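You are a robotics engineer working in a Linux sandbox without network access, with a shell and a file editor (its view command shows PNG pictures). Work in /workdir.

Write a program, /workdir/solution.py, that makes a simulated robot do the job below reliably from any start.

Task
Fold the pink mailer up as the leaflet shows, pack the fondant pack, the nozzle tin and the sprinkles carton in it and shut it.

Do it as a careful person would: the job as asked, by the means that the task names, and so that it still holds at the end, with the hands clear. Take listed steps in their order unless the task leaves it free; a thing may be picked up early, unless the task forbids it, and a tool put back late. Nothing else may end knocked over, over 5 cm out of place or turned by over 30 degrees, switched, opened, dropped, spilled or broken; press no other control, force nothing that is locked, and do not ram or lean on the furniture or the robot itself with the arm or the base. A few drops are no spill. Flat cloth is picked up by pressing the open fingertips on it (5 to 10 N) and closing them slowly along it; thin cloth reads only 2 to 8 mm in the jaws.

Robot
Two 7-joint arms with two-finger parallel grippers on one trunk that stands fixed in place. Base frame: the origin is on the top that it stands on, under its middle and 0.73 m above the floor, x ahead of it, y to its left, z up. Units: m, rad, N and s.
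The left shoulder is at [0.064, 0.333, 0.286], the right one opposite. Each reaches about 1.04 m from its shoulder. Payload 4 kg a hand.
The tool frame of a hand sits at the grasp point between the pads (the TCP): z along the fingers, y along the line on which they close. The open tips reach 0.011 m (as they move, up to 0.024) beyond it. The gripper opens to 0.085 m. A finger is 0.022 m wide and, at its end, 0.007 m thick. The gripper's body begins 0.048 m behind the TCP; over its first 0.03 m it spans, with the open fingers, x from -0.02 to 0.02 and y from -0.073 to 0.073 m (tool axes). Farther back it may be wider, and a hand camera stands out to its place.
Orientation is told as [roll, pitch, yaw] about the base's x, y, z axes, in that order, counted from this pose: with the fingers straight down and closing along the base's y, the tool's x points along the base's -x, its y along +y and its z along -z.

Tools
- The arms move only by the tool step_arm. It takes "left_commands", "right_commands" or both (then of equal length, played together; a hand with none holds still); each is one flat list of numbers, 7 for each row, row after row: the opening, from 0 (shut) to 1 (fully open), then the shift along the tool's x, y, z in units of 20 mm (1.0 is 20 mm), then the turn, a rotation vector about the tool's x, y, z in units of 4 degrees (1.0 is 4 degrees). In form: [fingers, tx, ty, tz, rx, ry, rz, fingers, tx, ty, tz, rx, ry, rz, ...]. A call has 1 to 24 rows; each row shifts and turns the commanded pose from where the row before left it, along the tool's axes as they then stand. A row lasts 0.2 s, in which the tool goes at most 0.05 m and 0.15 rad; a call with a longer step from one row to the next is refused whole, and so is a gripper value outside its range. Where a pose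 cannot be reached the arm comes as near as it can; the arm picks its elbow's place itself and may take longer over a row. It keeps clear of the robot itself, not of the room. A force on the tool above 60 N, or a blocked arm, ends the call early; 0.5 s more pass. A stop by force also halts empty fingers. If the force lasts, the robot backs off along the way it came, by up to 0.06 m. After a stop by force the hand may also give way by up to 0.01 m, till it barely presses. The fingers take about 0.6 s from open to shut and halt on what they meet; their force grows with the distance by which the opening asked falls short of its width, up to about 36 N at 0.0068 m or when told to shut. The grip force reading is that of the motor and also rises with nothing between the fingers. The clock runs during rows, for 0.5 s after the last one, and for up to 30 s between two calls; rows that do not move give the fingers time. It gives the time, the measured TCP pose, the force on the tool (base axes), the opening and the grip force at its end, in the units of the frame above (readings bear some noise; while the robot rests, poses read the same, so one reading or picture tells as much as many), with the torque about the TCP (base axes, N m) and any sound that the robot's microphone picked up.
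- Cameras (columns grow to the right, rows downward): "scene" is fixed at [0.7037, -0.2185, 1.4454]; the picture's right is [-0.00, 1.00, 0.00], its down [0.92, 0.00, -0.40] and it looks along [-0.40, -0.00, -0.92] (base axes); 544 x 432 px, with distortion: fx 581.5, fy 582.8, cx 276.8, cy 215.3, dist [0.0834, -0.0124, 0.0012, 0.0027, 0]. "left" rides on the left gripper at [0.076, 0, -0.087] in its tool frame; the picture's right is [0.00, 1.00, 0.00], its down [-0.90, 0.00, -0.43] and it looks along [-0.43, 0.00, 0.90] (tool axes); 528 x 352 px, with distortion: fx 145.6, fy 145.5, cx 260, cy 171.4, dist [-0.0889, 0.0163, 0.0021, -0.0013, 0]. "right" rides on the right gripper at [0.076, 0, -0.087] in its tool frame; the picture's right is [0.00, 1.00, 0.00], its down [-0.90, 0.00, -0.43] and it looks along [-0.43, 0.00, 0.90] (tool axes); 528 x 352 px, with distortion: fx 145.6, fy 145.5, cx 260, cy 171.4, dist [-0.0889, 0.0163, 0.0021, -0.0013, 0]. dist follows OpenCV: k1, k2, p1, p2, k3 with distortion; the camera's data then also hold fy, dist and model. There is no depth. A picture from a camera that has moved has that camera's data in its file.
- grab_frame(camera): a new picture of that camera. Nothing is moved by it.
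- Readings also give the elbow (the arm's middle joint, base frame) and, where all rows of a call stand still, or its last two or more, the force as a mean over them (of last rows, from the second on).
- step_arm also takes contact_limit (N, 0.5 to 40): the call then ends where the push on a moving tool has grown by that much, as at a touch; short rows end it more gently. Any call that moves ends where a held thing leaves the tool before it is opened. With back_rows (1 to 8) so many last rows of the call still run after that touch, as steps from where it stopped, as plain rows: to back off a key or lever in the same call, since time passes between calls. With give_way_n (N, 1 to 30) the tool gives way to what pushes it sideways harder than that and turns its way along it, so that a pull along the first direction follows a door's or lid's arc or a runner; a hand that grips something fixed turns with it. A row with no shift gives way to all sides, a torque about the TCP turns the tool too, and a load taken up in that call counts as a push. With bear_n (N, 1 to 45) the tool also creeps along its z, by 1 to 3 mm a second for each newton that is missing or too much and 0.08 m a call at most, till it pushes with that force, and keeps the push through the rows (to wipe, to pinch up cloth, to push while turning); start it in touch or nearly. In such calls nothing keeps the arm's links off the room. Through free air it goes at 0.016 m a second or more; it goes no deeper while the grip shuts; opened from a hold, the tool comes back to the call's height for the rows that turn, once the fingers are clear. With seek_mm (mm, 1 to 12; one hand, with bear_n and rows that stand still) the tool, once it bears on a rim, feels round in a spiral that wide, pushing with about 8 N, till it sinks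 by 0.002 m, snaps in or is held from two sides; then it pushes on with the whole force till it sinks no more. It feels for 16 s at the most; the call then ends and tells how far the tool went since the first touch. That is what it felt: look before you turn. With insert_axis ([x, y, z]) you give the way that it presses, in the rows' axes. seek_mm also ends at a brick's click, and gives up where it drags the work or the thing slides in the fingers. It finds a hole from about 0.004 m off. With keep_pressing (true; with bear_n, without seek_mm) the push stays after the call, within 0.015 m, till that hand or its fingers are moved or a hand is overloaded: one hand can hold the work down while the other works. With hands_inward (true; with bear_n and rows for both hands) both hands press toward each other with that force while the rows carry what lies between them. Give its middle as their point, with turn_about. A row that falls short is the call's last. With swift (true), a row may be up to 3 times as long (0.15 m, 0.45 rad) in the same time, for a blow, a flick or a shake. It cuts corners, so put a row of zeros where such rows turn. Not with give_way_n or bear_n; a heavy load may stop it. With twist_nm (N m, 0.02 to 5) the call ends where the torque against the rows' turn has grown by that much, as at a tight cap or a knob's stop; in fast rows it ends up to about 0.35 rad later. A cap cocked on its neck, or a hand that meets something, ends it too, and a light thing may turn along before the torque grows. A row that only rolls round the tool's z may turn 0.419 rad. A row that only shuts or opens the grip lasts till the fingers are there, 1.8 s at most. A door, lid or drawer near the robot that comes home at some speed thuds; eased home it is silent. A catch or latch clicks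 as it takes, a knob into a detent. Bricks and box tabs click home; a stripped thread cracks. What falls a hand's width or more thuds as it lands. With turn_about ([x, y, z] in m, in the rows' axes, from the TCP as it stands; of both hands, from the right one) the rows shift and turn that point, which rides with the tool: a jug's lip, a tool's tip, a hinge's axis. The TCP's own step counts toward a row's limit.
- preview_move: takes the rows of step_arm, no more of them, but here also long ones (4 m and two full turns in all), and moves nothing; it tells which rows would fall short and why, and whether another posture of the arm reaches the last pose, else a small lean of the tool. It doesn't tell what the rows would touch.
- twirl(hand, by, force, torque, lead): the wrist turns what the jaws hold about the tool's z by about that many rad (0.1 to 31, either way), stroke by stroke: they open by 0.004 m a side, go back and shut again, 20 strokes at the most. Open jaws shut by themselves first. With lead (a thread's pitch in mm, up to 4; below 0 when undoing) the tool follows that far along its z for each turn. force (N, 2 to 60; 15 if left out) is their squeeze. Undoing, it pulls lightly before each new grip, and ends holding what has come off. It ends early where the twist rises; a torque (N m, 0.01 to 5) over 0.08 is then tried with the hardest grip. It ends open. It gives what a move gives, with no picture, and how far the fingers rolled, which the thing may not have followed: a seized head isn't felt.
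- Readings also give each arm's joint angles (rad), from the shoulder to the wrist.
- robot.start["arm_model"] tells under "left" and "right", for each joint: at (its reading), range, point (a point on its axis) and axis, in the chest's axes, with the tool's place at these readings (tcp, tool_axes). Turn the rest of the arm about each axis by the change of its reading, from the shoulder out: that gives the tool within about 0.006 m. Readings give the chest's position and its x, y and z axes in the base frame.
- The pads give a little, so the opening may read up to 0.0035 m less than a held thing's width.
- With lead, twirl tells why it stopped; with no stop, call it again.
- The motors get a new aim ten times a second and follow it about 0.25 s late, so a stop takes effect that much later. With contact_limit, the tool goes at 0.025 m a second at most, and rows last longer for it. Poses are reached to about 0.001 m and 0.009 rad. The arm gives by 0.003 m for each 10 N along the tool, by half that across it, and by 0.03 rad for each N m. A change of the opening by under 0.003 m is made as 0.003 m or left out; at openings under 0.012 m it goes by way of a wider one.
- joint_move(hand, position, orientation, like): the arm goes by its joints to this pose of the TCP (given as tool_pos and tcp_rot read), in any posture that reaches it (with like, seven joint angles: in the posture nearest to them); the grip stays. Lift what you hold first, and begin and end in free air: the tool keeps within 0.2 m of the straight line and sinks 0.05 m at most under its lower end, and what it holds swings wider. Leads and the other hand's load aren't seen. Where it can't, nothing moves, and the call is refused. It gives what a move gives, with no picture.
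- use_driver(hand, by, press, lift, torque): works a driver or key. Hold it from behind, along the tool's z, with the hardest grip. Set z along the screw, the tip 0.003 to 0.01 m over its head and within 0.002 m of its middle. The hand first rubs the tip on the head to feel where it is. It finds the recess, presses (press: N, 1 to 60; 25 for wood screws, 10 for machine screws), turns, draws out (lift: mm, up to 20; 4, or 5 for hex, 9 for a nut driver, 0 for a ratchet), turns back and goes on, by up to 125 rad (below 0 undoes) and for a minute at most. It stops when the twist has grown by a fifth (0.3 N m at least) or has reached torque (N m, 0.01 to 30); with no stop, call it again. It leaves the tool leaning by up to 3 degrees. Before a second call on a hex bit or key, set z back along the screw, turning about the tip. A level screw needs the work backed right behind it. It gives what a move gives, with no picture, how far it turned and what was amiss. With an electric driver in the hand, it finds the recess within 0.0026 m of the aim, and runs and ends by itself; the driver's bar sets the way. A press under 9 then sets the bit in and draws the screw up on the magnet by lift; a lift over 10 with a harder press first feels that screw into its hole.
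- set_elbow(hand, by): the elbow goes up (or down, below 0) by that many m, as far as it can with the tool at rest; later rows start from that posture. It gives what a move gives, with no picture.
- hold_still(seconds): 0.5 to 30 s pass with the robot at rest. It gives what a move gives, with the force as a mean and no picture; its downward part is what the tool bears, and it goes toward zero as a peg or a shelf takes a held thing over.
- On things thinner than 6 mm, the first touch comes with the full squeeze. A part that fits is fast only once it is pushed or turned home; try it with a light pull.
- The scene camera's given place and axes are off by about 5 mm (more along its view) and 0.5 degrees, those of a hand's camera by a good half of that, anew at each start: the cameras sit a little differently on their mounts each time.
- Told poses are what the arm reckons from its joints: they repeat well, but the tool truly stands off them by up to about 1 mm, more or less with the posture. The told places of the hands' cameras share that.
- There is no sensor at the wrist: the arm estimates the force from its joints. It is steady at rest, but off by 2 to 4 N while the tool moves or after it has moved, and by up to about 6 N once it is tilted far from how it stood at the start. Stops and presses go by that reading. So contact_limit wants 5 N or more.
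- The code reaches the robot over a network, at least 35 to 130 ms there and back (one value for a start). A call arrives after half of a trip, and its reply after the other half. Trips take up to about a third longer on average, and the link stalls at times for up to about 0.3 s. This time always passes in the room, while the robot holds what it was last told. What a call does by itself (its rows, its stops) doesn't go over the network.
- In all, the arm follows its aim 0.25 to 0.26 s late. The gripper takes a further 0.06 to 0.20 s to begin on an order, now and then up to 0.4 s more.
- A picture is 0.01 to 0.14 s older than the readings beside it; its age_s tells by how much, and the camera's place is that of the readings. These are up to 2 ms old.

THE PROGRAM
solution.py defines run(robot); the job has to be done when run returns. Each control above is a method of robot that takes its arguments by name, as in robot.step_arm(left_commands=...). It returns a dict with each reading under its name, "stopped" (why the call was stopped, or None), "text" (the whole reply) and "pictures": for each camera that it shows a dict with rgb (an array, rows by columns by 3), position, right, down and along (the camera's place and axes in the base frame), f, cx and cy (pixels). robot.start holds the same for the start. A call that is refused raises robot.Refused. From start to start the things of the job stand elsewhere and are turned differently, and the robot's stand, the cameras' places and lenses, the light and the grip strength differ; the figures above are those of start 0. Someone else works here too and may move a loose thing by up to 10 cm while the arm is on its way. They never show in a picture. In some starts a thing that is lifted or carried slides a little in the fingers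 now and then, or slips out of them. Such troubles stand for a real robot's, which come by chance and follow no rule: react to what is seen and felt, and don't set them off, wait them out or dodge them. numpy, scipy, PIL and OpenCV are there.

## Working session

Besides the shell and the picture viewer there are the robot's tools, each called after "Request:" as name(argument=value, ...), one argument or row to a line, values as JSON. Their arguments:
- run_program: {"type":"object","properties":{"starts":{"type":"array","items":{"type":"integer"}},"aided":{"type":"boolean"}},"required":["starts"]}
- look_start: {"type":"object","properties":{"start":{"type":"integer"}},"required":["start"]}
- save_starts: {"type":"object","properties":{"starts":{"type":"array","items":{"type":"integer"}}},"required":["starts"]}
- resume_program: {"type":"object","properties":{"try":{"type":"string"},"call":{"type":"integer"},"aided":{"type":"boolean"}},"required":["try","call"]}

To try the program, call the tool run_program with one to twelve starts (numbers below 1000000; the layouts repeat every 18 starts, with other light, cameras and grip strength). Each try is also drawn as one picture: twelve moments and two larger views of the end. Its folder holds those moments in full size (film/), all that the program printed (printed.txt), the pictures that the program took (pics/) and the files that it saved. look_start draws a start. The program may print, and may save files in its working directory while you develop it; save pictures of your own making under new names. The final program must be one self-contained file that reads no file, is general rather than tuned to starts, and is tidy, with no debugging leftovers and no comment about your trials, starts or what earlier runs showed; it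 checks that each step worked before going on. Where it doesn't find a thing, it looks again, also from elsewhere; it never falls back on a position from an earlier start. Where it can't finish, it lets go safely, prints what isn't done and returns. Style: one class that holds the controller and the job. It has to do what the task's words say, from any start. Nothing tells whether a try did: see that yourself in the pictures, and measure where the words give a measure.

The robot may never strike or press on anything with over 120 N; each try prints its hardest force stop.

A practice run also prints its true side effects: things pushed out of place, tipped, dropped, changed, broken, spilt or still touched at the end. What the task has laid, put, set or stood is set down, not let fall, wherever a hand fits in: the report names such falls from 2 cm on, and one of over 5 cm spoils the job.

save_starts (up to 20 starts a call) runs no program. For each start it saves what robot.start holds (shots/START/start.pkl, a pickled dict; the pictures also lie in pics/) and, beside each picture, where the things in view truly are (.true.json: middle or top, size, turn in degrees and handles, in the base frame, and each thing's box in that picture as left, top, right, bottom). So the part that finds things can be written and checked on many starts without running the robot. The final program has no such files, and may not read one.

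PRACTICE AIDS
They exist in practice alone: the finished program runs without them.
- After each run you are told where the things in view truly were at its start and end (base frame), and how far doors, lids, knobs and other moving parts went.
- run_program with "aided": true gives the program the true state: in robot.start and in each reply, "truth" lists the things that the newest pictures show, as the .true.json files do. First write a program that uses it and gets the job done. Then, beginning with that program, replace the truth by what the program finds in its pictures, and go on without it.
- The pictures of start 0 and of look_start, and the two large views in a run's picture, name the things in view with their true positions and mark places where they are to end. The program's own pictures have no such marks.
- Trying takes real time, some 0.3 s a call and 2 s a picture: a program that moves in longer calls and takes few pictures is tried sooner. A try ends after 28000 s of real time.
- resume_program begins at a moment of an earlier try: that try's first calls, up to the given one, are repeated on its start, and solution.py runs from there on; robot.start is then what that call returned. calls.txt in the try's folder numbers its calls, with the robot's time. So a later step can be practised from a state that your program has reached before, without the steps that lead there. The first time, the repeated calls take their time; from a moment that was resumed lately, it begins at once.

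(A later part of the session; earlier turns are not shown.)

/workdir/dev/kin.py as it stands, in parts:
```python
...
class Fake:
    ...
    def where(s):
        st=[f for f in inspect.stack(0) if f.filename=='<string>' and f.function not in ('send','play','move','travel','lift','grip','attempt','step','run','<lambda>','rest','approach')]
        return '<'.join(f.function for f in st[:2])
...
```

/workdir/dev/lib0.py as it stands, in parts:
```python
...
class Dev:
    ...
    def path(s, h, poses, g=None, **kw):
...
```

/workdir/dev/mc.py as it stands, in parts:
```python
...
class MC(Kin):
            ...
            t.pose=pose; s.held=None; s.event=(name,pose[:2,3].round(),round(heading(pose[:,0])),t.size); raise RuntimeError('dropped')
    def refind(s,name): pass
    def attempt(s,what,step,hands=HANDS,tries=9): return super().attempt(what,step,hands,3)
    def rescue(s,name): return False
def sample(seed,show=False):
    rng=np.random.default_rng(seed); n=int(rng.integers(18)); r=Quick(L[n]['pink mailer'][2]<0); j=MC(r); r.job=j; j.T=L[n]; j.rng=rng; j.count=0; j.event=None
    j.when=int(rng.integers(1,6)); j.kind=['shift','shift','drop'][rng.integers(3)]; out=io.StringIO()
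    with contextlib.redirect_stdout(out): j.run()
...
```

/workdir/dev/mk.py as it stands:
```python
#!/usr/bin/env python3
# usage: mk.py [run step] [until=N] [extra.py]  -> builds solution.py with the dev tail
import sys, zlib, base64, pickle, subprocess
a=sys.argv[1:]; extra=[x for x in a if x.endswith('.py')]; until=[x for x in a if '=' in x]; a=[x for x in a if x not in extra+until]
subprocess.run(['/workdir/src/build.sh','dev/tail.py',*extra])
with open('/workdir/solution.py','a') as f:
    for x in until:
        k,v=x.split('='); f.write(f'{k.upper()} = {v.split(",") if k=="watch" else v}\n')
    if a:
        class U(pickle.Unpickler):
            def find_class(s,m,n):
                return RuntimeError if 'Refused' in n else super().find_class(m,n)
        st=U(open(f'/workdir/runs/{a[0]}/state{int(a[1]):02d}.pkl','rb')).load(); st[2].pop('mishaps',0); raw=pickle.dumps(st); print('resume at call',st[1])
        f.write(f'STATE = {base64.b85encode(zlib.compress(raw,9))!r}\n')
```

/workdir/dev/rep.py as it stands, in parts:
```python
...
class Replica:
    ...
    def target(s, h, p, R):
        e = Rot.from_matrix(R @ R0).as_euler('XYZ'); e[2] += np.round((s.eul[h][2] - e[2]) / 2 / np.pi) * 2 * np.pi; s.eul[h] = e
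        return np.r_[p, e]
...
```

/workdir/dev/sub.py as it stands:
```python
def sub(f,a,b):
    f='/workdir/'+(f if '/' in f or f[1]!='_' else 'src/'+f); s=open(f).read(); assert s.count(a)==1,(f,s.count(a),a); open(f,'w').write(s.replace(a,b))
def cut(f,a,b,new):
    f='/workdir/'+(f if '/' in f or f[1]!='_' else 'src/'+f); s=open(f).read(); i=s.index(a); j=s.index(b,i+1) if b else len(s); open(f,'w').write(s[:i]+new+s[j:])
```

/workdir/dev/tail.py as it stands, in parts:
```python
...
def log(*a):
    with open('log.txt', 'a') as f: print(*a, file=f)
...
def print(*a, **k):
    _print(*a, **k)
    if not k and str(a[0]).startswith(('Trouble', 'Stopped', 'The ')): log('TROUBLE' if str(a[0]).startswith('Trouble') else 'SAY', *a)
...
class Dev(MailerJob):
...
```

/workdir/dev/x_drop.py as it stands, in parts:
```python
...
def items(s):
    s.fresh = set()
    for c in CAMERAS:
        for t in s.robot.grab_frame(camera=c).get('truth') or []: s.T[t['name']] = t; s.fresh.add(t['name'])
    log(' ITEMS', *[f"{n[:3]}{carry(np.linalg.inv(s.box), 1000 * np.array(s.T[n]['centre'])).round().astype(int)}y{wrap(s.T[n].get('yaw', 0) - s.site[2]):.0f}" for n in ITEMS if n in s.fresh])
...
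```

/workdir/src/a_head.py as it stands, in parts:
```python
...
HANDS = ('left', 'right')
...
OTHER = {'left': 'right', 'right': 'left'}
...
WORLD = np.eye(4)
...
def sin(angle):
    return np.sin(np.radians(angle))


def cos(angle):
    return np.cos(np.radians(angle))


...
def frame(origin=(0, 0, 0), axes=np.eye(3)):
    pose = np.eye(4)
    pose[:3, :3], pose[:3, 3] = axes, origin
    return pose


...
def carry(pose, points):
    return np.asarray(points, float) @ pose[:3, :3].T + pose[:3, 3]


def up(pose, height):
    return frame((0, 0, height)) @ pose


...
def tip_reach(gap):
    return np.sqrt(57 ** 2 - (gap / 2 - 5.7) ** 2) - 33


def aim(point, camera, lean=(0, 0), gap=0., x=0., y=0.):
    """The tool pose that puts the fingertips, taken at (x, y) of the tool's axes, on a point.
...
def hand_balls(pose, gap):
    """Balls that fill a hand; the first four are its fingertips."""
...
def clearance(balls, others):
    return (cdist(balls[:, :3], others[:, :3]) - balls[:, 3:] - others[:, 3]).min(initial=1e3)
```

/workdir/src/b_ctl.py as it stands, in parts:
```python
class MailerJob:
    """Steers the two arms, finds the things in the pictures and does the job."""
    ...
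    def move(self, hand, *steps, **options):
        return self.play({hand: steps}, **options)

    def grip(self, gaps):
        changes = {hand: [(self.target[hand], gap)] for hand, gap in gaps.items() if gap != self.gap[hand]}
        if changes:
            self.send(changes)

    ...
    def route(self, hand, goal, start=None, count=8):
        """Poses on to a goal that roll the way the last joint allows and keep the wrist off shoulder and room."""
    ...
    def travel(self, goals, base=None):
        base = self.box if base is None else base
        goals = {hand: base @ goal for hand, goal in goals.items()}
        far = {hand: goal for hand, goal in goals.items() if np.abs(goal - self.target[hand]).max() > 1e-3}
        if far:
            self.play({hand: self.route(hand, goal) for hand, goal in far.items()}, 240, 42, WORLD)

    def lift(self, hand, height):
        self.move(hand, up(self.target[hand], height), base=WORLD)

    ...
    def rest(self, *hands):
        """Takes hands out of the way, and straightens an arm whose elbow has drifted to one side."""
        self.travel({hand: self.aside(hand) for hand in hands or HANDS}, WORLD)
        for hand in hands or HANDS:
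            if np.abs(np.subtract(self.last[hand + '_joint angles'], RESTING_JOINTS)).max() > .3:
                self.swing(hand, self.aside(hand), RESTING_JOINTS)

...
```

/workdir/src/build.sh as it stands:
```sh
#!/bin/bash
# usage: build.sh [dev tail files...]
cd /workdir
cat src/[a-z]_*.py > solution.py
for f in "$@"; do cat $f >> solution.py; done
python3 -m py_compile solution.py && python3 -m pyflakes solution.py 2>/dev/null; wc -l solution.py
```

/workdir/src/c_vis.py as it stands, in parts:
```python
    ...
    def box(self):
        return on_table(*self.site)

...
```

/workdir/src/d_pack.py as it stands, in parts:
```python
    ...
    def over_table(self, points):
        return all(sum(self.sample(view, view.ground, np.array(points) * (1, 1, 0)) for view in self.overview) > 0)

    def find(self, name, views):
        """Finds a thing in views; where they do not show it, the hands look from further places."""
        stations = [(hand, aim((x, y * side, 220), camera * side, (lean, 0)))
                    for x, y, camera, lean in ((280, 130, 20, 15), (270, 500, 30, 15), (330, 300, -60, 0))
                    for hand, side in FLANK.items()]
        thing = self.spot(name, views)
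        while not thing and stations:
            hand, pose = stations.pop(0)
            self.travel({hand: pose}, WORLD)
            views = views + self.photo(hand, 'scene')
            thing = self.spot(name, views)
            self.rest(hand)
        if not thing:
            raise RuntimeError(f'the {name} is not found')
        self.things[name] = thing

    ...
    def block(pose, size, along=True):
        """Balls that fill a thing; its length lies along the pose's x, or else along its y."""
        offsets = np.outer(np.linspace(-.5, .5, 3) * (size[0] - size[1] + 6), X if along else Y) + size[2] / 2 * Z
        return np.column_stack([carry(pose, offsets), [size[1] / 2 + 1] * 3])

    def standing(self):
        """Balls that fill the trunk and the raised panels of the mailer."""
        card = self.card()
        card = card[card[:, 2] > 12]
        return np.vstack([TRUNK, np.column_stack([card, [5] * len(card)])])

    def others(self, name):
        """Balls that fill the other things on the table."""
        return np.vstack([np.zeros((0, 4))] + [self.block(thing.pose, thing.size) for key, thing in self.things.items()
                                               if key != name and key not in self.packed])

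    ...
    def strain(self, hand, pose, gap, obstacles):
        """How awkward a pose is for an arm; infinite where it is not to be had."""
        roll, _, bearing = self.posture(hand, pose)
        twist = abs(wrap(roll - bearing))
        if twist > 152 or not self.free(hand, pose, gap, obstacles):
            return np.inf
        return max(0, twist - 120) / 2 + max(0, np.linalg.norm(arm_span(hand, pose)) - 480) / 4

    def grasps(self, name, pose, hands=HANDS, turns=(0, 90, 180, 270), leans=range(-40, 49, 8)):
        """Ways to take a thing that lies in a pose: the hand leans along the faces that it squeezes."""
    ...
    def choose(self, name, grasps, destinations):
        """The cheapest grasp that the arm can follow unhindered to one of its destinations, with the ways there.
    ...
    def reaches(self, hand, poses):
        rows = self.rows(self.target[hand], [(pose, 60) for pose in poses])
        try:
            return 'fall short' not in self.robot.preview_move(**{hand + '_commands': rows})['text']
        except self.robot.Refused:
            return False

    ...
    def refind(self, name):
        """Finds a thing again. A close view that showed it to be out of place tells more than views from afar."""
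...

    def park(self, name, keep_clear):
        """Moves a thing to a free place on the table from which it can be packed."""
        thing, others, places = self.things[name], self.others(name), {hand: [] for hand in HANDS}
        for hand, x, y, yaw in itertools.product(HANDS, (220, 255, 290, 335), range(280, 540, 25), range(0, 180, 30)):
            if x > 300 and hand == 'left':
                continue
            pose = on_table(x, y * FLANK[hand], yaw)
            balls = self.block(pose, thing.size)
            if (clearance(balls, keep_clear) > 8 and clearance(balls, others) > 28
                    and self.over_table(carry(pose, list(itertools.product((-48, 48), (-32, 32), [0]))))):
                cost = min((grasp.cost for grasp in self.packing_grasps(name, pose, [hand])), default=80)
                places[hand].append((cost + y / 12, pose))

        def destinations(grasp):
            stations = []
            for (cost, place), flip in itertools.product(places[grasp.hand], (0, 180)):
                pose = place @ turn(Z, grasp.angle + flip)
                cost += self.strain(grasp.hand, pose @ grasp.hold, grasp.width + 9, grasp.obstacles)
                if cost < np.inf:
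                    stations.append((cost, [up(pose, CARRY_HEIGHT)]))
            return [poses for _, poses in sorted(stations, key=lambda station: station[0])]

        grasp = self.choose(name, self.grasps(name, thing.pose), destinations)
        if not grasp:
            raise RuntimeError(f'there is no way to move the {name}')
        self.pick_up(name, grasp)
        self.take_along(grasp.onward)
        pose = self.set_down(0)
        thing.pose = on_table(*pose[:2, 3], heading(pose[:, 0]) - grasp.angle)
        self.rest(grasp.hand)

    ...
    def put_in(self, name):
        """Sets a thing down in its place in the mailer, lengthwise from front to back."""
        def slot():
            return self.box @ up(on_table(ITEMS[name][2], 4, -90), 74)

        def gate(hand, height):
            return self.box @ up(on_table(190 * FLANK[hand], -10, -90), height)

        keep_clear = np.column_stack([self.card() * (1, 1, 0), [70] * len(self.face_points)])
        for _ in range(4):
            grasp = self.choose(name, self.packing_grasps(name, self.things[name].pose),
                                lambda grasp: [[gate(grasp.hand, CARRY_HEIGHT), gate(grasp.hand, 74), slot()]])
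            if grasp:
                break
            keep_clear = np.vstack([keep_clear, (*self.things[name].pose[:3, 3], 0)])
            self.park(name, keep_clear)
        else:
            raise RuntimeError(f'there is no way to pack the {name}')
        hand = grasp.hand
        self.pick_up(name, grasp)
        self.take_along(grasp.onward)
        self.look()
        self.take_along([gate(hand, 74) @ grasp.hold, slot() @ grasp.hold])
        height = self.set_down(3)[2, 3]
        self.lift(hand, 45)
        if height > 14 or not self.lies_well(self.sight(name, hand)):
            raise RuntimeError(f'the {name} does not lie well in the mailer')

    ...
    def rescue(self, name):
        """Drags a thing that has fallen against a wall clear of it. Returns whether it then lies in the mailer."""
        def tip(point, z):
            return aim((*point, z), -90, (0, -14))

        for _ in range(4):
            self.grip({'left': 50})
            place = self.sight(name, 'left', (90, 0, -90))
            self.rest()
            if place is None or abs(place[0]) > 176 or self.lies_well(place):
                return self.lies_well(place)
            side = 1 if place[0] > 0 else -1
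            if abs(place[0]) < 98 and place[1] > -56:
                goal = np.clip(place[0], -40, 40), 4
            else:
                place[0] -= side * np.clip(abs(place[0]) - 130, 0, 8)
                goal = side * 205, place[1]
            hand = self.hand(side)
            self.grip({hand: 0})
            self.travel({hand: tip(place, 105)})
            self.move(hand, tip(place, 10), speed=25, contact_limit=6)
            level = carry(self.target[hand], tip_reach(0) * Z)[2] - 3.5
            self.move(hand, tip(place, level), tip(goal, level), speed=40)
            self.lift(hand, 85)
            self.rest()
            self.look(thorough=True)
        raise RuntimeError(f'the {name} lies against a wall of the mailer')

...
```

```bash
cd /workdir; cp -r src /tmp/src_082; python3 - <<'E'
import sys; sys.path.insert(0,'dev')
from sub import *
sub('d_pack.py','''            if (clearance(balls, keep_clear) > 8 and clearance(balls, others) > 28
                    and self.over_table(carry(pose, list(itertools.product((-48, 48), (-32, 32), [0]))))):
''','''            if clearance(balls, keep_clear) > 8 and clearance(balls, others) > 28 and self.supported(pose):
''')
sub('d_pack.py','''    def find(self, name, views):''','''    def supported(self, pose):
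        """Whether a thing in this pose lies well on the table."""
        return self.over_table(carry(pose, list(itertools.product((-48, 48), (-32, 32), [0]))))

    def find(self, name, views):''')
sub('d_pack.py','''        if not grasp:
            raise RuntimeError(f'there is no way to move the {name}')
''','''        if not grasp:
            self.pull_free(name)
            raise RuntimeError(f'there was no way to take the {name}')
''')
sub('d_pack.py','''    def park(self, name, keep_clear):''','''    def rub(self, hand, tip, shift, height):
        """Comes down from a height to a pose on a thing's top, and drags the thing along under the shut fingertips."""
        self.grip({hand: 0})
        self.travel({hand: up(tip, height)}, WORLD)
        self.move(hand, up(tip, -14), base=WORLD, speed=25, contact_limit=6)
        pressed = up(self.target[hand], -3.5)
        self.move(hand, pressed, frame(shift) @ pressed, base=WORLD, speed=40)
        self.lift(hand, height + 5)
        self.rest()

    def pull_free(self, name):
        """Drags a thing that the fingers cannot get round to a place nearby where they can."""
        def room(shift):
            return min(5, clearance(self.block(frame(shift) @ thing.pose, thing.size), around))

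        def ease(shift):
            pose = frame(shift) @ thing.pose
            possible = room(0 * shift) <= room(shift / 5) <= room(shift) == 5 and self.supported(pose)
            return possible and len(list(self.grasps(name, pose)))

        thing, around = self.things[name], np.vstack([self.standing(), self.others(name)])
        shift = max((55 * np.array([cos(angle), sin(angle), 0]) for angle in range(0, 360, 30)), key=ease)
        leans = ((10, 0), (25, 0), (10, 18), (10, -18), (40, 0)) if ease(shift) else ()
        for lean, camera, hand in itertools.product(leans, range(0, 360, 90), HANDS):
            tip = aim(carry(thing.pose, thing.size[2] * Z), camera, lean)
            poses = self.route(hand, up(tip, 45)) + [tip, frame(shift) @ tip]
            obstacles = np.vstack([around, hand_balls(self.target[OTHER[hand]], 85)])
            if all(self.strain(hand, pose, 0, obstacles) < np.inf for pose in poses) and self.reaches(hand, poses):
                self.touched.add(name)
                self.rub(hand, tip, shift, 45)
                return

    def park(self, name, keep_clear):''')
sub('d_pack.py','''        def tip(point, z):
            return aim((*point, z), -90, (0, -14))

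        for _ in range(4):''','''        for _ in range(4):''')
sub('d_pack.py','''            hand = self.hand(side)
            self.grip({hand: 0})
            self.travel({hand: tip(place, 105)})
            self.move(hand, tip(place, 10), speed=25, contact_limit=6)
            level = carry(self.target[hand], tip_reach(0) * Z)[2] - 3.5
            self.move(hand, tip(place, level), tip(goal, level), speed=40)
            self.lift(hand, 85)
            self.rest()
''','''            shift = self.box[:3, :2] @ (goal - place)
            self.rub(self.hand(side), self.box @ aim((*place, 24), -90, (0, -14)), shift, 81)
''')
E
grep -n "def box" -A4 src/c_vis.py
python3 - <<'E'
p='/workdir/dev/mc.py'; s=open(p).read()
s=s.replace("    def refind(s,name): pass\n","    def refind(s,name): pass\n    def pull_free(s,name):\n        s.pulled=name; super().pull_free(name)\n    def rub(s,hand,tip,shift,h):\n        super().rub(hand,tip,shift,h); t=s.things[s.pulled]; t.pose=frame(shift)@t.pose; print('   RUB',hand,tip[:3,3],tip[:3,2]*100,shift); s.event=(s.event,'RUB')\n")
s=s.replace("super().attempt(what,step,hands,3)","super().attempt(what,step,hands,4)")
open(p,'w').write(s)
E
cd dev;  python3 mc.py show 1000 2>&1 | cut -c1-260
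```

```text
109:    def box(self):
110-        return on_table(*self.site)
111-
112-    def panels(self, belief=None):
113-        """For each panel, the pose that takes its points on the flat blank to the base frame."""
1000 OK  3 A drop 3 (('fondant pack', array([ 250., -339.]), 168, (75, 42, 24)), 'RUB') 6 [] 
   pick noz at [275. 118.] left angle 180 lean 8 cost 0 for pick_up
   pick spr at [ 36. 175.] right angle 180 lean 8 cost 32 for pick_up
   pick fon at [ 156. -602.] right angle 180 lean 8 cost 0 for pick_up
Trouble while packing the fondant pack: dropped.
   RUB right [ 255. -339.   47.] [-17.  -0. -98.] [ 0. 55.  0.]
Trouble while packing the fondant pack: there was no way to take the fondant pack.
   pick fon at [ 250. -284.] right angle 180 lean 16 cost 4 for pick_up
   pick noz at [290. 330.] left angle 180 lean 8 cost 0 for pick_up
   pick spr at [ 290. -380.] right angle 180 lean 8 cost 0 for pick_up
The mailer is folded, packed and shut.

{'fondant pack': (array([ 250., -284.]), 168), 'nozzle tin': (array([290., 330.]), -180), 'sprinkles carton': (array([ 290., -380.]), -150)} ['fondant pack', 'nozzle tin', 'sprinkles carton']
```

```bash
cd /workdir; cat > dev/x_pull.py <<'E'
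def _choose(s, name, grasps, dest):
    s.denied = getattr(s, 'denied', set())
    if 'park' in where() and name not in s.denied:
        s.denied.add(name); log('INJECT no way', name); return None
    return MailerJob.choose(s, name, grasps, dest)
Dev.choose = _choose
def _rub(s, hand, tip, shift, h):
    log(' RUB', hand, tip[:3, 3], tip[:3, 2] * 100, shift); items(s); MailerJob.rub(s, hand, tip, shift, h); items(s)
Dev.rub = _rub
E
python3 dev/mk.py dev/x_drop.py dev/x_pull.py; cd dev; (timeout 1500 python3 mc.py 1100 1200 > /tmp/mcB.txt 2>&1 &)
```

```text
1839 solution.py
```

Request:
run_program(
  starts=[88,87,79,81],
  aided=true,
)

```text
start 88: the program ran to its end; ended at 967 s after 637 calls; force stops 0; side effects: none; picture: runs/083_start88/film.png
truly, at the start (base frame, m): pink mailer middle [0.206, -0.105, 0.002], turned 100.0 degrees; fondant pack middle [0.231, -0.495, 0.012], turned 49.0 degrees; pink mailer inside top [0.202, -0.105, 0.003], turned 100.0 degrees; nozzle tin middle [0.033, 0.204, 0.011], turned -58.0 degrees; sprinkles carton middle [0.288, 0.183, 0.013], turned 27.0 degrees; pink mailer left front ear middle [0.31, -0.213, 0.002], turned to -0.0 degrees (shut 90.0, open 0.0); pink mailer left inner wall middle [0.24, -0.298, 0.002], turned to 0.0 degrees (shut 90.0, open 0.0); pink mailer left wall top middle [0.234, -0.267, 0.002], turned to 0.0 degrees (shut 90.0, open 0.0); pink mailer left outer wall middle [0.229, -0.235, 0.002], turned to -0.0 degrees (shut 90.0, open 0.0); pink mailer front wall middle [0.29, -0.09, 0.002], turned to 0.0 degrees (shut 90.0, open 0.0); pink mailer left back ear middle [0.145, -0.242, 0.002], turned to 0.0 degrees (shut 90.0, open 0.0); pink mailer right front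 ear middle [0.267, 0.033, 0.002], turned to -0.0 degrees (shut 90.0, open 0.0); pink mailer back wall middle [0.121, -0.12, 0.002], turned to -0.0 degrees (shut 90.0, open 0.0); pink mailer left lid wing middle [0.058, -0.246, 0.002], turned to 0.0 degrees (shut 90.0, open 0.0)
truly, at the end (base frame, m): pink mailer left wall top middle [0.169, -0.19, 0.059], turned to 91.7 degrees (shut 90.0, open 0.0); pink mailer left outer wall middle [0.169, -0.193, 0.031], turned to 89.6 degrees (shut 90.0, open 0.0); pink mailer left lid wing middle [0.169, -0.183, 0.037], turned to 88.0 degrees (shut 90.0, open 0.0); pink mailer left inner wall middle [0.169, -0.187, 0.031], turned to 88.5 degrees (shut 90.0, open 0.0); pink mailer front wall middle [0.226, -0.09, 0.03], turned to 89.4 degrees (shut 90.0, open 0.0); pink mailer lid middle [0.169, -0.09, 0.058], turned to 90.3 degrees (shut 90.0, open 0.0); pink mailer right wall top middle [0.17, 0.01, 0.059], turned to 91.4 degrees (shut 90.0, open 0.0); pink mailer right outer wall middle [0.17, 0.014, 0.031], turned to 89.6 degrees (shut 90.0, open 0.0); pink mailer right lid wing middle [0.17, 0.003, 0.037], turned to 87.7 degrees (shut 90.0, open 0.0)
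truly, parts that move: pink mailer left front ear turns from 90 (shut) to 0 (open) degrees: -0 at the start, -0.7 to 151.9 on the way, 89.5 at the end; pink mailer left inner wall turns from 90 (shut) to 0 (open) degrees: 0 at the start, -0.1 to 154.2 on the way, 88.5 at the end; pink mailer left wall top turns from 90 (shut) to 0 (open) degrees: 0 at the start, -0.1 to 95.1 on the way, 91.7 at the end; pink mailer left outer wall turns from 90 (shut) to 0 (open) degrees: -0 at the start, -0.1 to 90.6 on the way, 89.6 at the end; pink mailer front wall turns from 90 (shut) to 0 (open) degrees: 0 at the start, 0 to 140.4 on the way, 89.4 at the end; pink mailer left back ear turns from 90 (shut) to 0 (open) degrees: 0 at the start, 0 to 150.2 on the way, 89.5 at the end; pink mailer right front ear turns from 90 (shut) to 0 (open) degrees: -0 at the start, -11.6 to 150.4 on the way, 89.5 at the end; pink mailer back wall turns from 90 (shut) to 0 (open) degrees: -0 at the start, -0.1 to 91.3 on the way, 91 at the end
Trouble while moving the sprinkles carton aside: there was no way to take the sprinkles carton.
Trouble while moving the nozzle tin aside: there was no way to take the nozzle tin.
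Trouble while packing the fondant pack: injected drop.
The mailer is folded, packed and shut.
end 637 966.1

start 87: the program ran to its end; ended at 969 s after 646 calls; force stops 0; side effects: none; picture: runs/083_start87/film.png
truly, at the start (base frame, m): pink mailer middle [0.172, -0.134, 0.002], turned 80.0 degrees; fondant pack middle [0.253, -0.387, 0.012], turned -146.0 degrees; pink mailer inside top [0.168, -0.133, 0.003], turned 80.0 degrees; nozzle tin middle [0.128, 0.203, 0.011], turned -65.0 degrees; sprinkles carton middle [0.231, 0.184, 0.013], turned 69.0 degrees; pink mailer left front ear middle [0.234, -0.271, 0.002], turned to -0.0 degrees (shut 90.0, open 0.0); pink mailer right front ear middle [0.276, -0.025, 0.002], turned to -0.0 degrees (shut 90.0, open 0.0)
truly, at the end (base frame, m): pink mailer left wall top middle [0.166, -0.192, 0.06], turned to 90.9 degrees (shut 90.0, open 0.0); pink mailer left outer wall middle [0.166, -0.195, 0.031], turned to 89.5 degrees (shut 90.0, open 0.0); pink mailer left lid wing middle [0.166, -0.184, 0.037], turned to 88.5 degrees (shut 90.0, open 0.0); pink mailer left inner wall middle [0.166, -0.188, 0.031], turned to 88.7 degrees (shut 90.0, open 0.0); pink mailer front wall middle [0.225, -0.093, 0.03], turned to 89.1 degrees (shut 90.0, open 0.0); pink mailer tuck flap middle [0.222, -0.093, 0.031], turned to 89.2 degrees (shut 90.0, open 0.0); pink mailer lid middle [0.168, -0.092, 0.058], turned to 90.3 degrees (shut 90.0, open 0.0); pink mailer back wall middle [0.112, -0.091, 0.031], turned to 91.3 degrees (shut 90.0, open 0.0); pink mailer right wall top middle [0.17, 0.008, 0.06], turned to 90.8 degrees (shut 90.0, open 0.0); pink mailer right outer wall middle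 [0.17, 0.012, 0.031], turned to 89.5 degrees (shut 90.0, open 0.0); pink mailer right inner wall middle [0.17, 0.005, 0.031], turned to 89.2 degrees (shut 90.0, open 0.0); pink mailer right lid wing middle [0.17, 0.001, 0.037], turned to 88.2 degrees (shut 90.0, open 0.0)
truly, parts that move: pink mailer left front ear turns from 90 (shut) to 0 (open) degrees: -0 at the start, -10.9 to 149.4 on the way, 89.5 at the end; pink mailer right front ear turns from 90 (shut) to 0 (open) degrees: -0 at the start, -10.9 to 150.7 on the way, 89.5 at the end; pink mailer front wall turns from 90 (shut) to 0 (open) degrees: 0 at the start, 0 to 140.1 on the way, 89.1 at the end; pink mailer left wall top turns from 90 (shut) to 0 (open) degrees: 0 at the start, 0 to 95.2 on the way, 90.9 at the end; pink mailer left outer wall turns from 90 (shut) to 0 (open) degrees: -0 at the start, -0.1 to 90.6 on the way, 89.5 at the end; pink mailer left inner wall turns from 90 (shut) to 0 (open) degrees: 0 at the start, 0 to 154.3 on the way, 88.7 at the end; pink mailer right inner wall turns from 90 (shut) to 0 (open) degrees: 0 at the start, 0 to 154.3 on the way, 89.2 at the end; pink mailer right wall top turns from 90 (shut) to 0 (open) degrees: 0 at the start, 0 to 94.1 on the way, 90.8 at the end
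Trouble while moving the sprinkles carton aside: there was no way to take the sprinkles carton.
Trouble while moving the sprinkles carton aside: the sprinkles carton is not where it was.
Trouble while moving the sprinkles carton aside: the sprinkles carton is not where it was.
Trouble while moving the nozzle tin aside: there was no way to take the nozzle tin.
Trouble while packing the sprinkles carton: injected drop.
The mailer is folded, packed and shut.
end 646 968.7

start 79: the program ran to its end; ended at 844 s after 577 calls; force stops 0; side effects: none; picture: runs/083_start79/film.png
truly, at the start (base frame, m): pink mailer middle [0.271, -0.071, 0.002], turned 90.0 degrees; fondant pack middle [0.239, -0.417, 0.012], turned -7.0 degrees; pink mailer inside top [0.267, -0.071, 0.003], turned 90.0 degrees; nozzle tin middle [0.232, 0.281, 0.011], turned 65.0 degrees; sprinkles carton middle [0.003, 0.222, 0.013], turned -18.0 degrees; pink mailer right front ear middle [0.354, 0.055, 0.002], turned to -0.0 degrees (shut 90.0, open 0.0); pink mailer right wall top middle [0.27, 0.094, 0.002], turned to 0.0 degrees (shut 90.0, open 0.0); pink mailer right inner wall middle [0.269, 0.126, 0.002], turned to 0.0 degrees (shut 90.0, open 0.0); pink mailer right outer wall middle [0.27, 0.062, 0.002], turned to 0.0 degrees (shut 90.0, open 0.0); pink mailer front wall middle [0.356, -0.07, 0.002], turned to -0.0 degrees (shut 90.0, open 0.0); pink mailer left front ear middle [0.356, -0.195, 0.002], turned to -0.0 degrees (shut 90.0, open 0.0); pink mailer right back ear middle [0.186, 0.053, 0.002], turned to 0.0 degrees (shut 90.0, open 0.0); pink mailer left inner wall middle [0.273, -0.267, 0.002], turned to 0.0 degrees (shut 90.0, open 0.0);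 pink mailer left wall top middle [0.272, -0.236, 0.002], turned to 0.0 degrees (shut 90.0, open 0.0); pink mailer left outer wall middle [0.272, -0.203, 0.002], turned to -0.0 degrees (shut 90.0, open 0.0); pink mailer back wall middle [0.185, -0.071, 0.002], turned to -0.0 degrees (shut 90.0, open 0.0)
truly, at the end (base frame, m): pink mailer left wall top middle [0.167, -0.191, 0.059], turned to 92.0 degrees (shut 90.0, open 0.0); pink mailer left outer wall middle [0.167, -0.194, 0.031], turned to 89.6 degrees (shut 90.0, open 0.0); pink mailer left lid wing middle [0.167, -0.183, 0.037], turned to 87.8 degrees (shut 90.0, open 0.0); pink mailer left inner wall middle [0.167, -0.187, 0.031], turned to 88.3 degrees (shut 90.0, open 0.0); pink mailer front wall middle [0.225, -0.091, 0.03], turned to 89.3 degrees (shut 90.0, open 0.0); pink mailer lid middle [0.168, -0.09, 0.058], turned to 90.0 degrees (shut 90.0, open 0.0); pink mailer right wall top middle [0.169, 0.01, 0.06], turned to 90.6 degrees (shut 90.0, open 0.0); pink mailer right outer wall middle [0.169, 0.013, 0.031], turned to 89.6 degrees (shut 90.0, open 0.0); pink mailer right lid wing middle [0.169, 0.002, 0.037], turned to 87.7 degrees (shut 90.0, open 0.0)
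truly, parts that move: pink mailer right front ear turns from 90 (shut) to 0 (open) degrees: -0 at the start, -11.5 to 150.9 on the way, 89.5 at the end; pink mailer right wall top turns from 90 (shut) to 0 (open) degrees: 0 at the start, 0 to 94.1 on the way, 90.6 at the end; pink mailer right inner wall turns from 90 (shut) to 0 (open) degrees: 0 at the start, 0 to 154.3 on the way, 89.8 at the end; pink mailer right outer wall turns from 90 (shut) to 0 (open) degrees: 0 at the start, -0.1 to 90.6 on the way, 89.6 at the end; pink mailer front wall turns from 90 (shut) to 0 (open) degrees: -0 at the start, -0 to 140.3 on the way, 89.3 at the end; pink mailer left front ear turns from 90 (shut) to 0 (open) degrees: -0 at the start, -0.6 to 151.2 on the way, 89.5 at the end; pink mailer right back ear turns from 90 (shut) to 0 (open) degrees: 0 at the start, -0.1 to 150.3 on the way, 89.5 at the end; pink mailer left inner wall turns from 90 (shut) to 0 (open) degrees: 0 at the start, -0.1 to 154.3 on the way, 88.3 at the end
Trouble while moving the nozzle tin aside: there was no way to take the nozzle tin.
Trouble while moving the sprinkles carton aside: there was no way to take the sprinkles carton.
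Trouble while moving the sprinkles carton aside: out of reach, approached as far as the arm can: row 14 (row 14: the arm would meet the robot's body; short by 0.024 m and 0.122 rad).
Trouble while packing the nozzle tin: injected drop.
The mailer is folded, packed and shut.
end 577 843.5

start 81: the program ran to its end; ended at 1009 s after 672 calls; force stops 0; side effects: none; picture: runs/083_start81/film.png
truly, at the start (base frame, m): pink mailer middle [0.166, 0.118, 0.002], turned -104.0 degrees; fondant pack middle [0.042, 0.567, 0.012], turned 30.0 degrees; pink mailer inside top [0.17, 0.117, 0.003], turned -104.0 degrees; nozzle tin middle [0.009, -0.092, 0.011], turned -161.0 degrees; sprinkles carton middle [0.372, -0.106, 0.013], turned 168.0 degrees; pink mailer tuck flap middle [0.408, 0.057, 0.002], turned to -0.0 degrees (shut 90.0, open 0.0); leaflet middle [0.535, 0.447, 0.133], turned -91.0 degrees; pink mailer lid middle [0.331, 0.077, 0.002], turned to -0.0 degrees (shut 90.0, open 0.0); pink mailer right lid wing middle [0.304, -0.033, 0.002], turned to 0.0 degrees (shut 90.0, open 0.0); pink mailer back wall middle [0.249, 0.097, 0.002], turned to -0.0 degrees (shut 90.0, open 0.0); pink mailer right back ear middle [0.217, -0.023, 0.002], turned to 0.0 degrees (shut 90.0, open 0.0); pink mailer left lid wing middle [0.359, 0.186, 0.002], turned to 0.0 degrees (shut 90.0, open 0.0); pink mailer left back ear middle [0.279, 0.219, 0.002], turned to 0.0 degrees (shut 90.0, open 0.0); pink mailer right outer wall middle [0.134, -0.01, 0.002], turned to -0.0 degrees (shut 90.0, open 0.0); pink mailer right wall top middle [0.126, -0.041, 0.002], turned to 0.0 degrees (shut 90.0, open 0.0); pink mailer right inner wall middle [0.118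, -0.072, 0.002], turned to 0.0 degrees (shut 90.0, open 0.0)
truly, at the end (base frame, m): leaflet middle [0.535, 0.447, 0.133], turned -91.0 degrees; pink mailer left wall top middle [0.166, -0.192, 0.059], turned to 92.3 degrees (shut 90.0, open 0.0); pink mailer left outer wall middle [0.166, -0.195, 0.031], turned to 89.5 degrees (shut 90.0, open 0.0); pink mailer left lid wing middle [0.166, -0.184, 0.036], turned to 88.2 degrees (shut 90.0, open 0.0); pink mailer left inner wall middle [0.166, -0.188, 0.031], turned to 87.6 degrees (shut 90.0, open 0.0); pink mailer front wall middle [0.224, -0.092, 0.03], turned to 89.4 degrees (shut 90.0, open 0.0); pink mailer lid middle [0.167, -0.092, 0.058], turned to 90.9 degrees (shut 90.0, open 0.0); pink mailer back wall middle [0.111, -0.091, 0.031], turned to 91.0 degrees (shut 90.0, open 0.0); pink mailer right wall top middle [0.168, 0.008, 0.059], turned to 91.6 degrees (shut 90.0, open 0.0); pink mailer right outer wall middle [0.168, 0.012, 0.031], turned to 89.5 degrees (shut 90.0, open 0.0); pink mailer right inner wall middle [0.168, 0.005, 0.031], turned to 88.4 degrees (shut 90.0, open 0.0)
truly, parts that move: pink mailer tuck flap turns from 90 (shut) to 0 (open) degrees: -0 at the start, -0 to 112.8 on the way, 88.6 at the end; pink mailer lid turns from 90 (shut) to 0 (open) degrees: -0 at the start, -0.3 to 90.9 on the way, 90.9 at the end; pink mailer right lid wing turns from 90 (shut) to 0 (open) degrees: 0 at the start, 0 to 94 on the way, 88.1 at the end; pink mailer back wall turns from 90 (shut) to 0 (open) degrees: -0 at the start, -0.1 to 91.3 on the way, 91 at the end; pink mailer right back ear turns from 90 (shut) to 0 (open) degrees: 0 at the start, 0 to 148.7 on the way, 89.5 at the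 end; pink mailer left lid wing turns from 90 (shut) to 0 (open) degrees: 0 at the start, -0.7 to 93.8 on the way, 88.2 at the end; pink mailer left back ear turns from 90 (shut) to 0 (open) degrees: 0 at the start, 0 to 150.1 on the way, 89.5 at the end; pink mailer right outer wall turns from 90 (shut) to 0 (open) degrees: -0 at the start, -0.1 to 90.6 on the way, 89.5 at the end
Trouble while moving the sprinkles carton aside: there was no way to take the sprinkles carton.
Trouble while moving the nozzle tin aside: there was no way to take the nozzle tin.
Trouble while packing the sprinkles carton: stopped in row 1 (right hand): the held thing left the tool; the commanded pose is now the measured one.
Trouble while packing the sprinkles carton: injected drop.
The mailer is folded, packed and shut.
end 672 1008.4
```

```bash
cd /workdir; for r in 88 87 79 81; do echo == $r; grep "INJECT\|RUB\|ITEMS\|SIGHT\|TROUBLE\|PICK\|FIT" runs/083_start$r/log.txt | sed 's/np.float64//g; s/array//g; s/  */ /g' | grep -v "^ FIT" | cut -c1-130; done | head -150; grep -c OK /tmp/mcB.txt; grep "FAIL\|RUB" /tmp/mcB.txt | cut -c1-250
```

```text
== 88
INJECT no way sprinkles carton
 RUB left [290.8 183.7 48.4] [-17.4 -0. -98.5] [-47.6 -27.5 0. ]
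 ITEMS fon[-388 44 12]y-51 noz[334 115 11]y-158 spr[ 269 -132 13]y-73
 ITEMS fon[-388 44 12]y-51 noz[334 115 11]y-158 spr[250 -84 13]y-73
TROUBLE Trouble while moving the sprinkles carton aside: there was no way to take the sprinkles carton.
 PICK sprinkles carton at [243.2 156.1] left angle 0 lean 8 cost 0 for pick_up:1780<park<make_way
INJECT no way nozzle tin
 RUB right [ 37.2 196.3 44.2] [-16.5 30.5 -93.8] [-47.6 -27.5 0. ]
 ITEMS fon[-388 44 12]y-51 noz[334 115 11]y-158 spr[ 414 -161 13]y-100
 ITEMS fon[-388 44 12]y-51 noz[316 169 11]y-158 spr[ 414 -161 13]y-100
TROUBLE Trouble while moving the nozzle tin aside: there was no way to take the nozzle tin.
 PICK nozzle tin at [-14.4 175. ] right angle 0 lean -8 cost 33 for pick_up:1780<park<make_way
 PICK fondant pack at [ 232.6 -495.4] right angle 180 lean 16 cost 4 for pick_up:1780<put_in<pack
INJECT drop fondant pack right 100
 ITEMS fon[-169 -6 12]y74 noz[-400 -46 11]y-180 spr[334 -42 13]y-90
TROUBLE Trouble while packing the fondant pack: injected drop.
 SIGHT fondant pack [-168. -6.]
 ITEMS fon[-173 -4 12]y74 noz[-405 -41 11]y180 spr[329 -45 13]y-90
 RUB right [ 258.8 -158.3 47. ] [-24.2 -0.1 -97. ] [ 0.1 -45. 0. ]
 ITEMS fon[-173 -4 12]y74 noz[-405 -41 11]y180 spr[329 -45 13]y-90
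 ITEMS fon[-217 -5 12]y73 noz[-405 -41 11]y180 spr[329 -45 13]y-90
 SIGHT fondant pack [-192. -7.5]
 ITEMS fon[-217 -5 12]y73 noz[-405 -42 11]y180 spr[329 -45 13]y-90
 PICK fondant pack at [ 252.1 -213.5] right angle 0 lean 8 cost 0 for pick_up:1780<put_in<pack
 SIGHT fondant pack [-39. 3.]
 ITEMS fon[-39 4 15]y90 noz[-404 -42 11]y180 spr[330 -48 13]y-90
 PICK nozzle tin at [ 290. -405.] right angle 180 lean 8 cost 0 for pick_up:1780<put_in<pack
 SIGHT nozzle tin [36. 3.]
 ITEMS fon[-38 4 15]y90 noz[39 5 14]y-90 spr[331 -46 13]y-90
 PICK sprinkles carton at [290. 330.] left angle 0 lean 8 cost 0 for pick_up:1780<put_in<pack
 SIGHT sprinkles carton [3. 6.]
 ITEMS fon[-64 4 15]y90 noz[61 4 14]y-91 spr[ 0 3 16]y-90
== 87
INJECT no way sprinkles carton
 RUB left [235.8 183.7 48.4] [-17.4 -0. -98.5] [ 47.6 -27.5 0. ]
 ITEMS fon[-235 -122 12]y134 noz[325 101 11]y-145 spr[324 -4 13]y-11
 ITEMS fon[-235 -122 12]y134 noz[325 101 11]y-145 spr[312 -33 13]y-11
TROUBLE Trouble while moving the sprinkles carton aside: there was no way to take the sprinkles carton.
 PICK sprinkles carton at [257.9 165.9] left angle 0 lean 8 cost 0 for pick_up:1780<park<make_way
TROUBLE Trouble while moving the sprinkles carton aside: the sprinkles carton is not where it was.
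 PICK sprinkles carton at [270.6 226. ] left angle 0 lean 16 cost 4 for pick_up:1780<park<make_way
TROUBLE Trouble while moving the sprinkles carton aside: the sprinkles carton is not where it was.
 PICK sprinkles carton at [277.4 257.2] left angle 0 lean 24 cost 8 for pick_up:1780<park<make_way
INJECT no way nozzle tin
 RUB right [133. 202.4 45.4] [-17.4 -0. -98.5] [ 27.5 -47.6 0. ]
 ITEMS fon[-235 -122 12]y134 noz[325 101 11]y-145 spr[478 -38 13]y100
 ITEMS fon[-235 -122 12]y134 noz[284 67 11]y-145 spr[478 -38 13]y100
TROUBLE Trouble while moving the nozzle tin aside: there was no way to take the nozzle tin.
 PICK nozzle tin at [156.1 155.4] left angle 180 lean 16 cost 4 for pick_up:1780<park<make_way
 PICK fondant pack at [ 254.5 -388.5] right angle 180 lean 16 cost 4 for pick_up:1780<put_in<pack
 SIGHT fondant pack [-24. 3.]
 ITEMS fon[-39 3 15]y90 noz[405 -10 11]y-90 spr[331 -45 13]y90
 PICK nozzle tin at [254.9 404.1] left angle 180 lean 8 cost 0 for pick_up:1780<put_in<pack
 SIGHT nozzle tin [33. 0.]
 ITEMS fon[-38 3 15]y90 noz[38 3 14]y-90 spr[332 -44 13]y90
 PICK sprinkles carton at [290. 330.] left angle 0 lean 8 cost 0 for pick_up:1780<put_in<pack
INJECT drop sprinkles carton left 129
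 ITEMS fon[-63 3 15]y90 noz[63 1 14]y-91 spr[133 -3 13]y89
TROUBLE Trouble while packing the sprinkles carton: injected drop.
 SIGHT sprinkles carton [141. -15.]
 ITEMS fon[-63 3 15]y90 noz[63 2 14]y-91 spr[133 -3 13]y89
 RUB left [268.2 130.8 47. ] [-24.2 0.1 -97. ] [ 0.4 72. 0. ]
 ITEMS fon[-63 3 15]y90 noz[63 2 14]y-91 spr[133 -3 13]y89
 ITEMS fon[-63 3 15]y90 noz[63 2 14]y-91 spr[204 -2 13]y90
 SIGHT sprinkles carton [186. -6.]
 ITEMS fon[-63 3 15]y90 noz[63 2 14]y-91 spr[204 -2 13]y90
 PICK sprinkles carton at [250.1 200.5] left angle 0 lean 8 cost 0 for pick_up:1780<put_in<pack
 SIGHT sprinkles carton [-6. 0.]
 ITEMS fon[-63 3 15]y90 noz[63 1 14]y-91 spr[ 0 3 16]y90
== 79
INJECT no way nozzle tin
 RUB left [242.3 280.4 43.5] [-42.3 -0. -90.6] [ 47.6 -27.5 0. ]
 ITEMS fon[-346 34 12]y-97 noz[352 36 11]y-25 spr[294 266 13]y-108
 ITEMS fon[-346 34 12]y-97 noz[325 -11 11]y-25 spr[294 266 13]y-108
TROUBLE Trouble while moving the nozzle tin aside: there was no way to take the nozzle tin.
 PICK nozzle tin at [279.5 253.7] left angle 0 lean 16 cost 4 for pick_up:1780<park<make_way
INJECT no way sprinkles carton
TROUBLE Trouble while moving the sprinkles carton aside: there was no way to take the sprinkles carton.
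 PICK sprinkles carton at [ 2.1 223.6] left angle 180 lean 48 cost 20 for pick_up:1780<park<make_way
TROUBLE Trouble while moving the sprinkles carton aside: out of reach, approached as far as the arm can: row 14 (row 14: the arm w
 PICK sprinkles carton at [ 2.8 223.4] right angle 270 lean -24 cost 71 for pick_up:1780<park<make_way
 PICK fondant pack at [ 239.6 -416. ] right angle 0 lean 16 cost 4 for pick_up:1780<put_in<pack
 SIGHT fondant pack [-54. 3.]
 ITEMS fon[-39 2 15]y-90 noz[330 -47 11]y-120 spr[-352 -46 13]y60
 PICK nozzle tin at [290. 330.] left angle 0 lean 8 cost 0 for pick_up:1780<put_in<pack
INJECT drop nozzle tin left 94
 ITEMS fon[-39 3 15]y-90 noz[262 -38 11]y-107 spr[-352 -46 13]y60
TROUBLE Trouble while packing the nozzle tin: injected drop.
 SIGHT nozzle tin None
 ITEMS fon[-40 3 15]y-90 noz[261 -38 11]y-107 spr[-353 -45 13]y60
 PICK nozzle tin at [285. 259.] left angle 180 lean 8 cost 0 for pick_up:1780<put_in<pack
 SIGHT nozzle tin [33. 0.]
 ITEMS fon[-39 2 15]y-90 noz[38 4 14]y-90 spr[-352 -46 13]y60
 PICK sprinkles carton at [ 290. -355.] right angle 0 lean 8 cost 0 for pick_up:1780<put_in<pack
 SIGHT sprinkles carton [-3. 0.]
 ITEMS fon[-62 1 15]y-89 noz[64 3 14]y-91 spr[ 2 0 16]y89
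== 81
INJECT no way sprinkles carton
TROUBLE Trouble while moving the sprinkles carton aside: there was no way to take the sprinkles carton.
 PICK sprinkles carton at [ 373.1 -107.2] right angle 180 lean 8 cost 4 for pick_up:1780<park<make_way
INJECT no way nozzle tin
 RUB right [ 28. -86.4 40.2] [-64.3 -0. -76.6] [ 27.5 -47.6 0. ]
 ITEMS fon[-403 -232 12]y134 noz[ 243 -102 11]y-57 spr[405 228 13]y104
 ITEMS fon[-403 -232 12]y134 noz[283 -63 11]y-57 spr[405 228 13]y104
TROUBLE Trouble while moving the nozzle tin aside: there was no way to take the nozzle tin.
 PICK nozzle tin at [ 37.4 -138.9] left angle 0 lean 8 cost 25 for pick_up:1780<park<make_way
 PICK fondant pack at [ 43.6 568.7] left angle 0 lean 8 cost 0 for pick_up:1780<put_in<pack
 SIGHT fondant pack [-54. -6.]
 ITEMS fon[-38 2 15]y-89 noz[381 -43 11]y90 spr[-329 -42 13]y-90
 PICK nozzle tin at [290. 380.] left angle 0 lean 8 cost 0 for pick_up:1780<put_in<pack
 SIGHT nozzle tin [39. 0.]
 ITEMS fon[-38 2 15]y-89 noz[40 3 14]y91 spr[-329 -42 13]y-90
 PICK sprinkles carton at [ 289.3 -330.1] right angle 180 lean 8 cost 0 for pick_up:1780<put_in<pack
TROUBLE Trouble while packing the sprinkles carton: stopped in row 1 (right hand): the held thing left the tool; the commanded pos
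 SIGHT sprinkles carton None
 ITEMS fon[-64 2 15]y-89 noz[62 2 14]y89 spr[-327 -42 13]y-88
 PICK sprinkles carton at [ 289.4 -326. ] right angle 180 lean 8 cost 0 for pick_up:1780<put_in<pack
INJECT drop sprinkles carton right 100
 ITEMS fon[-63 2 15]y-89 noz[63 2 14]y89 spr[-56 0 46]y-83
TROUBLE Trouble while packing the sprinkles carton: injected drop.
 SIGHT sprinkles carton [-69. 12.]
 ITEMS fon[-64 2 15]y-89 noz[62 2 14]y89 spr[-57 0 46]y-83
 RUB right [240.1 -69. 47. ] [-24.2 -0. -97. ] [ 7.9 29. 0. ]
 ITEMS fon[-64 2 15]y-89 noz[62 2 14]y89 spr[-57 0 46]y-83
 ITEMS fon[-64 2 15]y-89 noz[62 2 14]y89 spr[-12 -8 16]y-88
 SIGHT sprinkles carton [-15. -6.]
 ITEMS fon[-64 2 15]y-89 noz[62 2 14]y89 spr[-12 -8 16]y-88
100
1179 OK  7 A shift 2 (('sprinkles carton', array([ 72., 242.]), -18), 'RUB') 6 [('where<w', 'trunk', 2)] 
```

```bash
cd /workdir; grep -A12 "PICK sprinkles carton at \[257.9" runs/083_start87/log.txt | cut -c1-200; grep -A3 "PICK sprinkles carton at \[277.4" runs/083_start87/log.txt | cut -c1-200; sed -n 300,380p src/c_vis.py
```

```text
 PICK sprinkles carton at [257.9 165.9] left angle 0 lean 8 cost 0 for pick_up:1780<park<make_way
   c37 t62 grip:284<pick_up |L [ 480 -113  176] g64 F[1 1 1] 
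   c38 t67 pick_up:908<pick_up |L [306 -33  65] g64 F[3 1 2] 
 FIT sprinkles carton (array([257.9, 167.3]), -110, np.float64(0.01)) (array([258., 167.,  13.]), 69.0)
   c40 t69 pick_up:920<pick_up |L [308 -33  39] g64 F[2 2 2] 
 FIT sprinkles carton (array([260.3, 202.8]), 85, np.float64(0.53)) (array([272., 231.,  13.]), 69.0)
TROUBLE Trouble while moving the sprinkles carton aside: the sprinkles carton is not where it was.
   c42 t70 withdraw:370 |L [302 -32  84] g64 F[2 1 1] 
   c43 t72 travel:344 |L [302 -32 133] g64 F[2 1 1] 
   c44 t78 travel:344<rest |L [ 481 -113  175] g64 F[1 1 1] 
 PICK sprinkles carton at [270.6 226. ] left angle 0 lean 16 cost 4 for pick_up:1780<park<make_way
   c47 t86 pick_up:908<pick_up |L [365 -36  67] g64 F[2 0 1] 
 FIT sprinkles carton (array([277.3, 257.2]), -111, np.float64(0.01)) (array([278., 257.,  13.]), 69.0)
 PICK sprinkles carton at [277.4 257.2] left angle 0 lean 24 cost 8 for pick_up:1780<park<make_way
   c54 t103 pick_up:908<pick_up |L [414 -50  94] g64 F[2 1 2] 
   c55 t105 pick_up:908<pick_up |L [393 -35  66] g64 F[2 1 2] 
 FIT sprinkles carton (array([277.6, 257.2]), -110, np.float64(0.01)) (array([278., 257.,  13.]), 69.0)
            trials.append((error, self.belief, self.expected))
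            if error < .03:
                break
        _, self.belief, self.expected = min(trials, key=lambda trial: trial[0])

    # ---- Finding the things ----

    @staticmethod
    def cover(corners, pixels):
        """How much of each pixel lies within the hull of some corners."""
        hull = corners[cv2.convexHull(np.float32(corners), returnPoints=False).ravel()]
        inward = unit(np.roll(hull, -1, axis=0) - hull) @ [[0, 1], [-1, 0]]
        return np.clip(.5 + (pixels @ inward.T - np.sum(hull * inward, axis=1)).min(axis=1) / 2.5, 0, 1)

    def fit_thing(self, name, views, place, size):
        """Fits a block of this size near a place to the patches of a thing's colour."""
        corners = np.array(list(itertools.product((-.5, .5), (-.5, .5), (0, 1)))) * size
        pale = ITEMS[name][1] * (size == ITEMS[name][0])
        label = np.array(list(itertools.product((-.5, .5), (.5 - pale, .5), [1]))) * size
        patches = []
        for view in views:
            around, depth = self.project(view, list(itertools.product(*[(p - 60, p + 60) for p in place], (0, 30))))
            low = np.maximum(around.min(axis=0), 0).astype(int)
            high = np.minimum(around.max(axis=0), view.pink.shape[::-1]).astype(int)
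            if depth.min() < 15 or (high <= low).any():
                continue
            step = max(1, int((high - low).mean() / 45))
            pixels = np.array(list(itertools.product(*map(range, low, high, (step, step)))))
            colour = view.colours[name][pixels[:, 1], pixels[:, 0]]
            others = [view.hidden, view.pink] + [view.colours[other] > .3 for other in ITEMS if other != name]
            known = ~np.any([mask[pixels[:, 1], pixels[:, 0]] for mask in others], axis=0)
            light = view.light[pixels[:, 1], pixels[:, 0]]
            glare = light > 1.08 * np.percentile(light[known], 60) if known.any() else known
            known = known & ~glare | (colour > .5)
            patches.append((view, pixels[known], np.clip(1.5 * colour[known] - .25, 0, 1), known.mean() / depth.mean()))
        patches = [patch[:3] for patch in sorted(patches, key=lambda patch: -patch[3])[:4]]
        if sum(patch[2].sum() for patch in patches) < 60:
            return None

        def errors(guess):
            pose, parts = on_table(*guess), []
            for view, pixels, colour in patches:
                error = self.cover(self.project(view, carry(pose, corners))[0], pixels) - colour
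                if pale:
                    error *= 1 - .9 * self.cover(self.project(view, carry(pose, label))[0], pixels)
                parts.append(error)
            return np.concatenate(parts)

        guesses = itertools.product(*[p + np.arange(-24, 25, 12) for p in place], range(0, 360 if pale else 180, 30))
        guesses = sorted(guesses, key=lambda guess: np.sum(errors(guess) ** 2))[:4]
        best = min((least_squares(errors, guess, x_scale=(1, 1, 2), max_nfev=14) for guess in guesses),
                   key=lambda result: result.cost)
        return SimpleNamespace(pose=on_table(*best.x), size=size, close_views=[],
                               misfit=2 * best.cost / sum(patch[2].sum() for patch in patches))

    def colour_peaks(self, name, views):
        """The places over the table where the views show most of a thing's colour, with their strength."""
        grid = np.dstack(np.meshgrid(np.arange(-130, 560, 5.), np.arange(-760, 760, 5.), 18, indexing='ij'))
        hits = sum(self.sample(view, view.colours[name] > .5, grid) for view in views)
        seen = sum(self.sample(view, ~view.hidden | (view.colours[name] > .5), grid) for view in views)
        share = hits / (seen + 1.)
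        score = cv2.GaussianBlur(share, (0, 0), 2.5) - 1.3 * cv2.GaussianBlur(share, (0, 0), 10)
        peaks = np.argwhere((score > .06) & (score >= cv2.dilate(score, square(19))))
        return sorted(((score[i, j], tuple(grid[i, j, :2])) for i, j in peaks), reverse=True)[:3]

    def spot(self, name, views):
        """Finds a thing that lies on the table; one that a hand has been at may lie on its side."""
        length, width, height = ITEMS[name][0]
        sizes = [(length, width, height)] + [(length, height, width)] * (name in self.touched)
        for _, place in self.colour_peaks(name, views):
            fits = [self.fit_thing(name, views, place, size) for size in sizes]
            fits = [self.fit_thing(name, views, thing.pose[:2, 3], thing.size) for thing in fits if thing]
            fits = [thing for thing in fits if thing and thing.misfit < .6]
            if fits:
                return min(fits, key=lambda thing: thing.misfit)
        return None
```

```bash
cd /workdir; src/build.sh; awk 'length>120{print FILENAME": "FNR}' solution.py; cp solution.py dev/plain_084.py
```

```text
1681 solution.py
```

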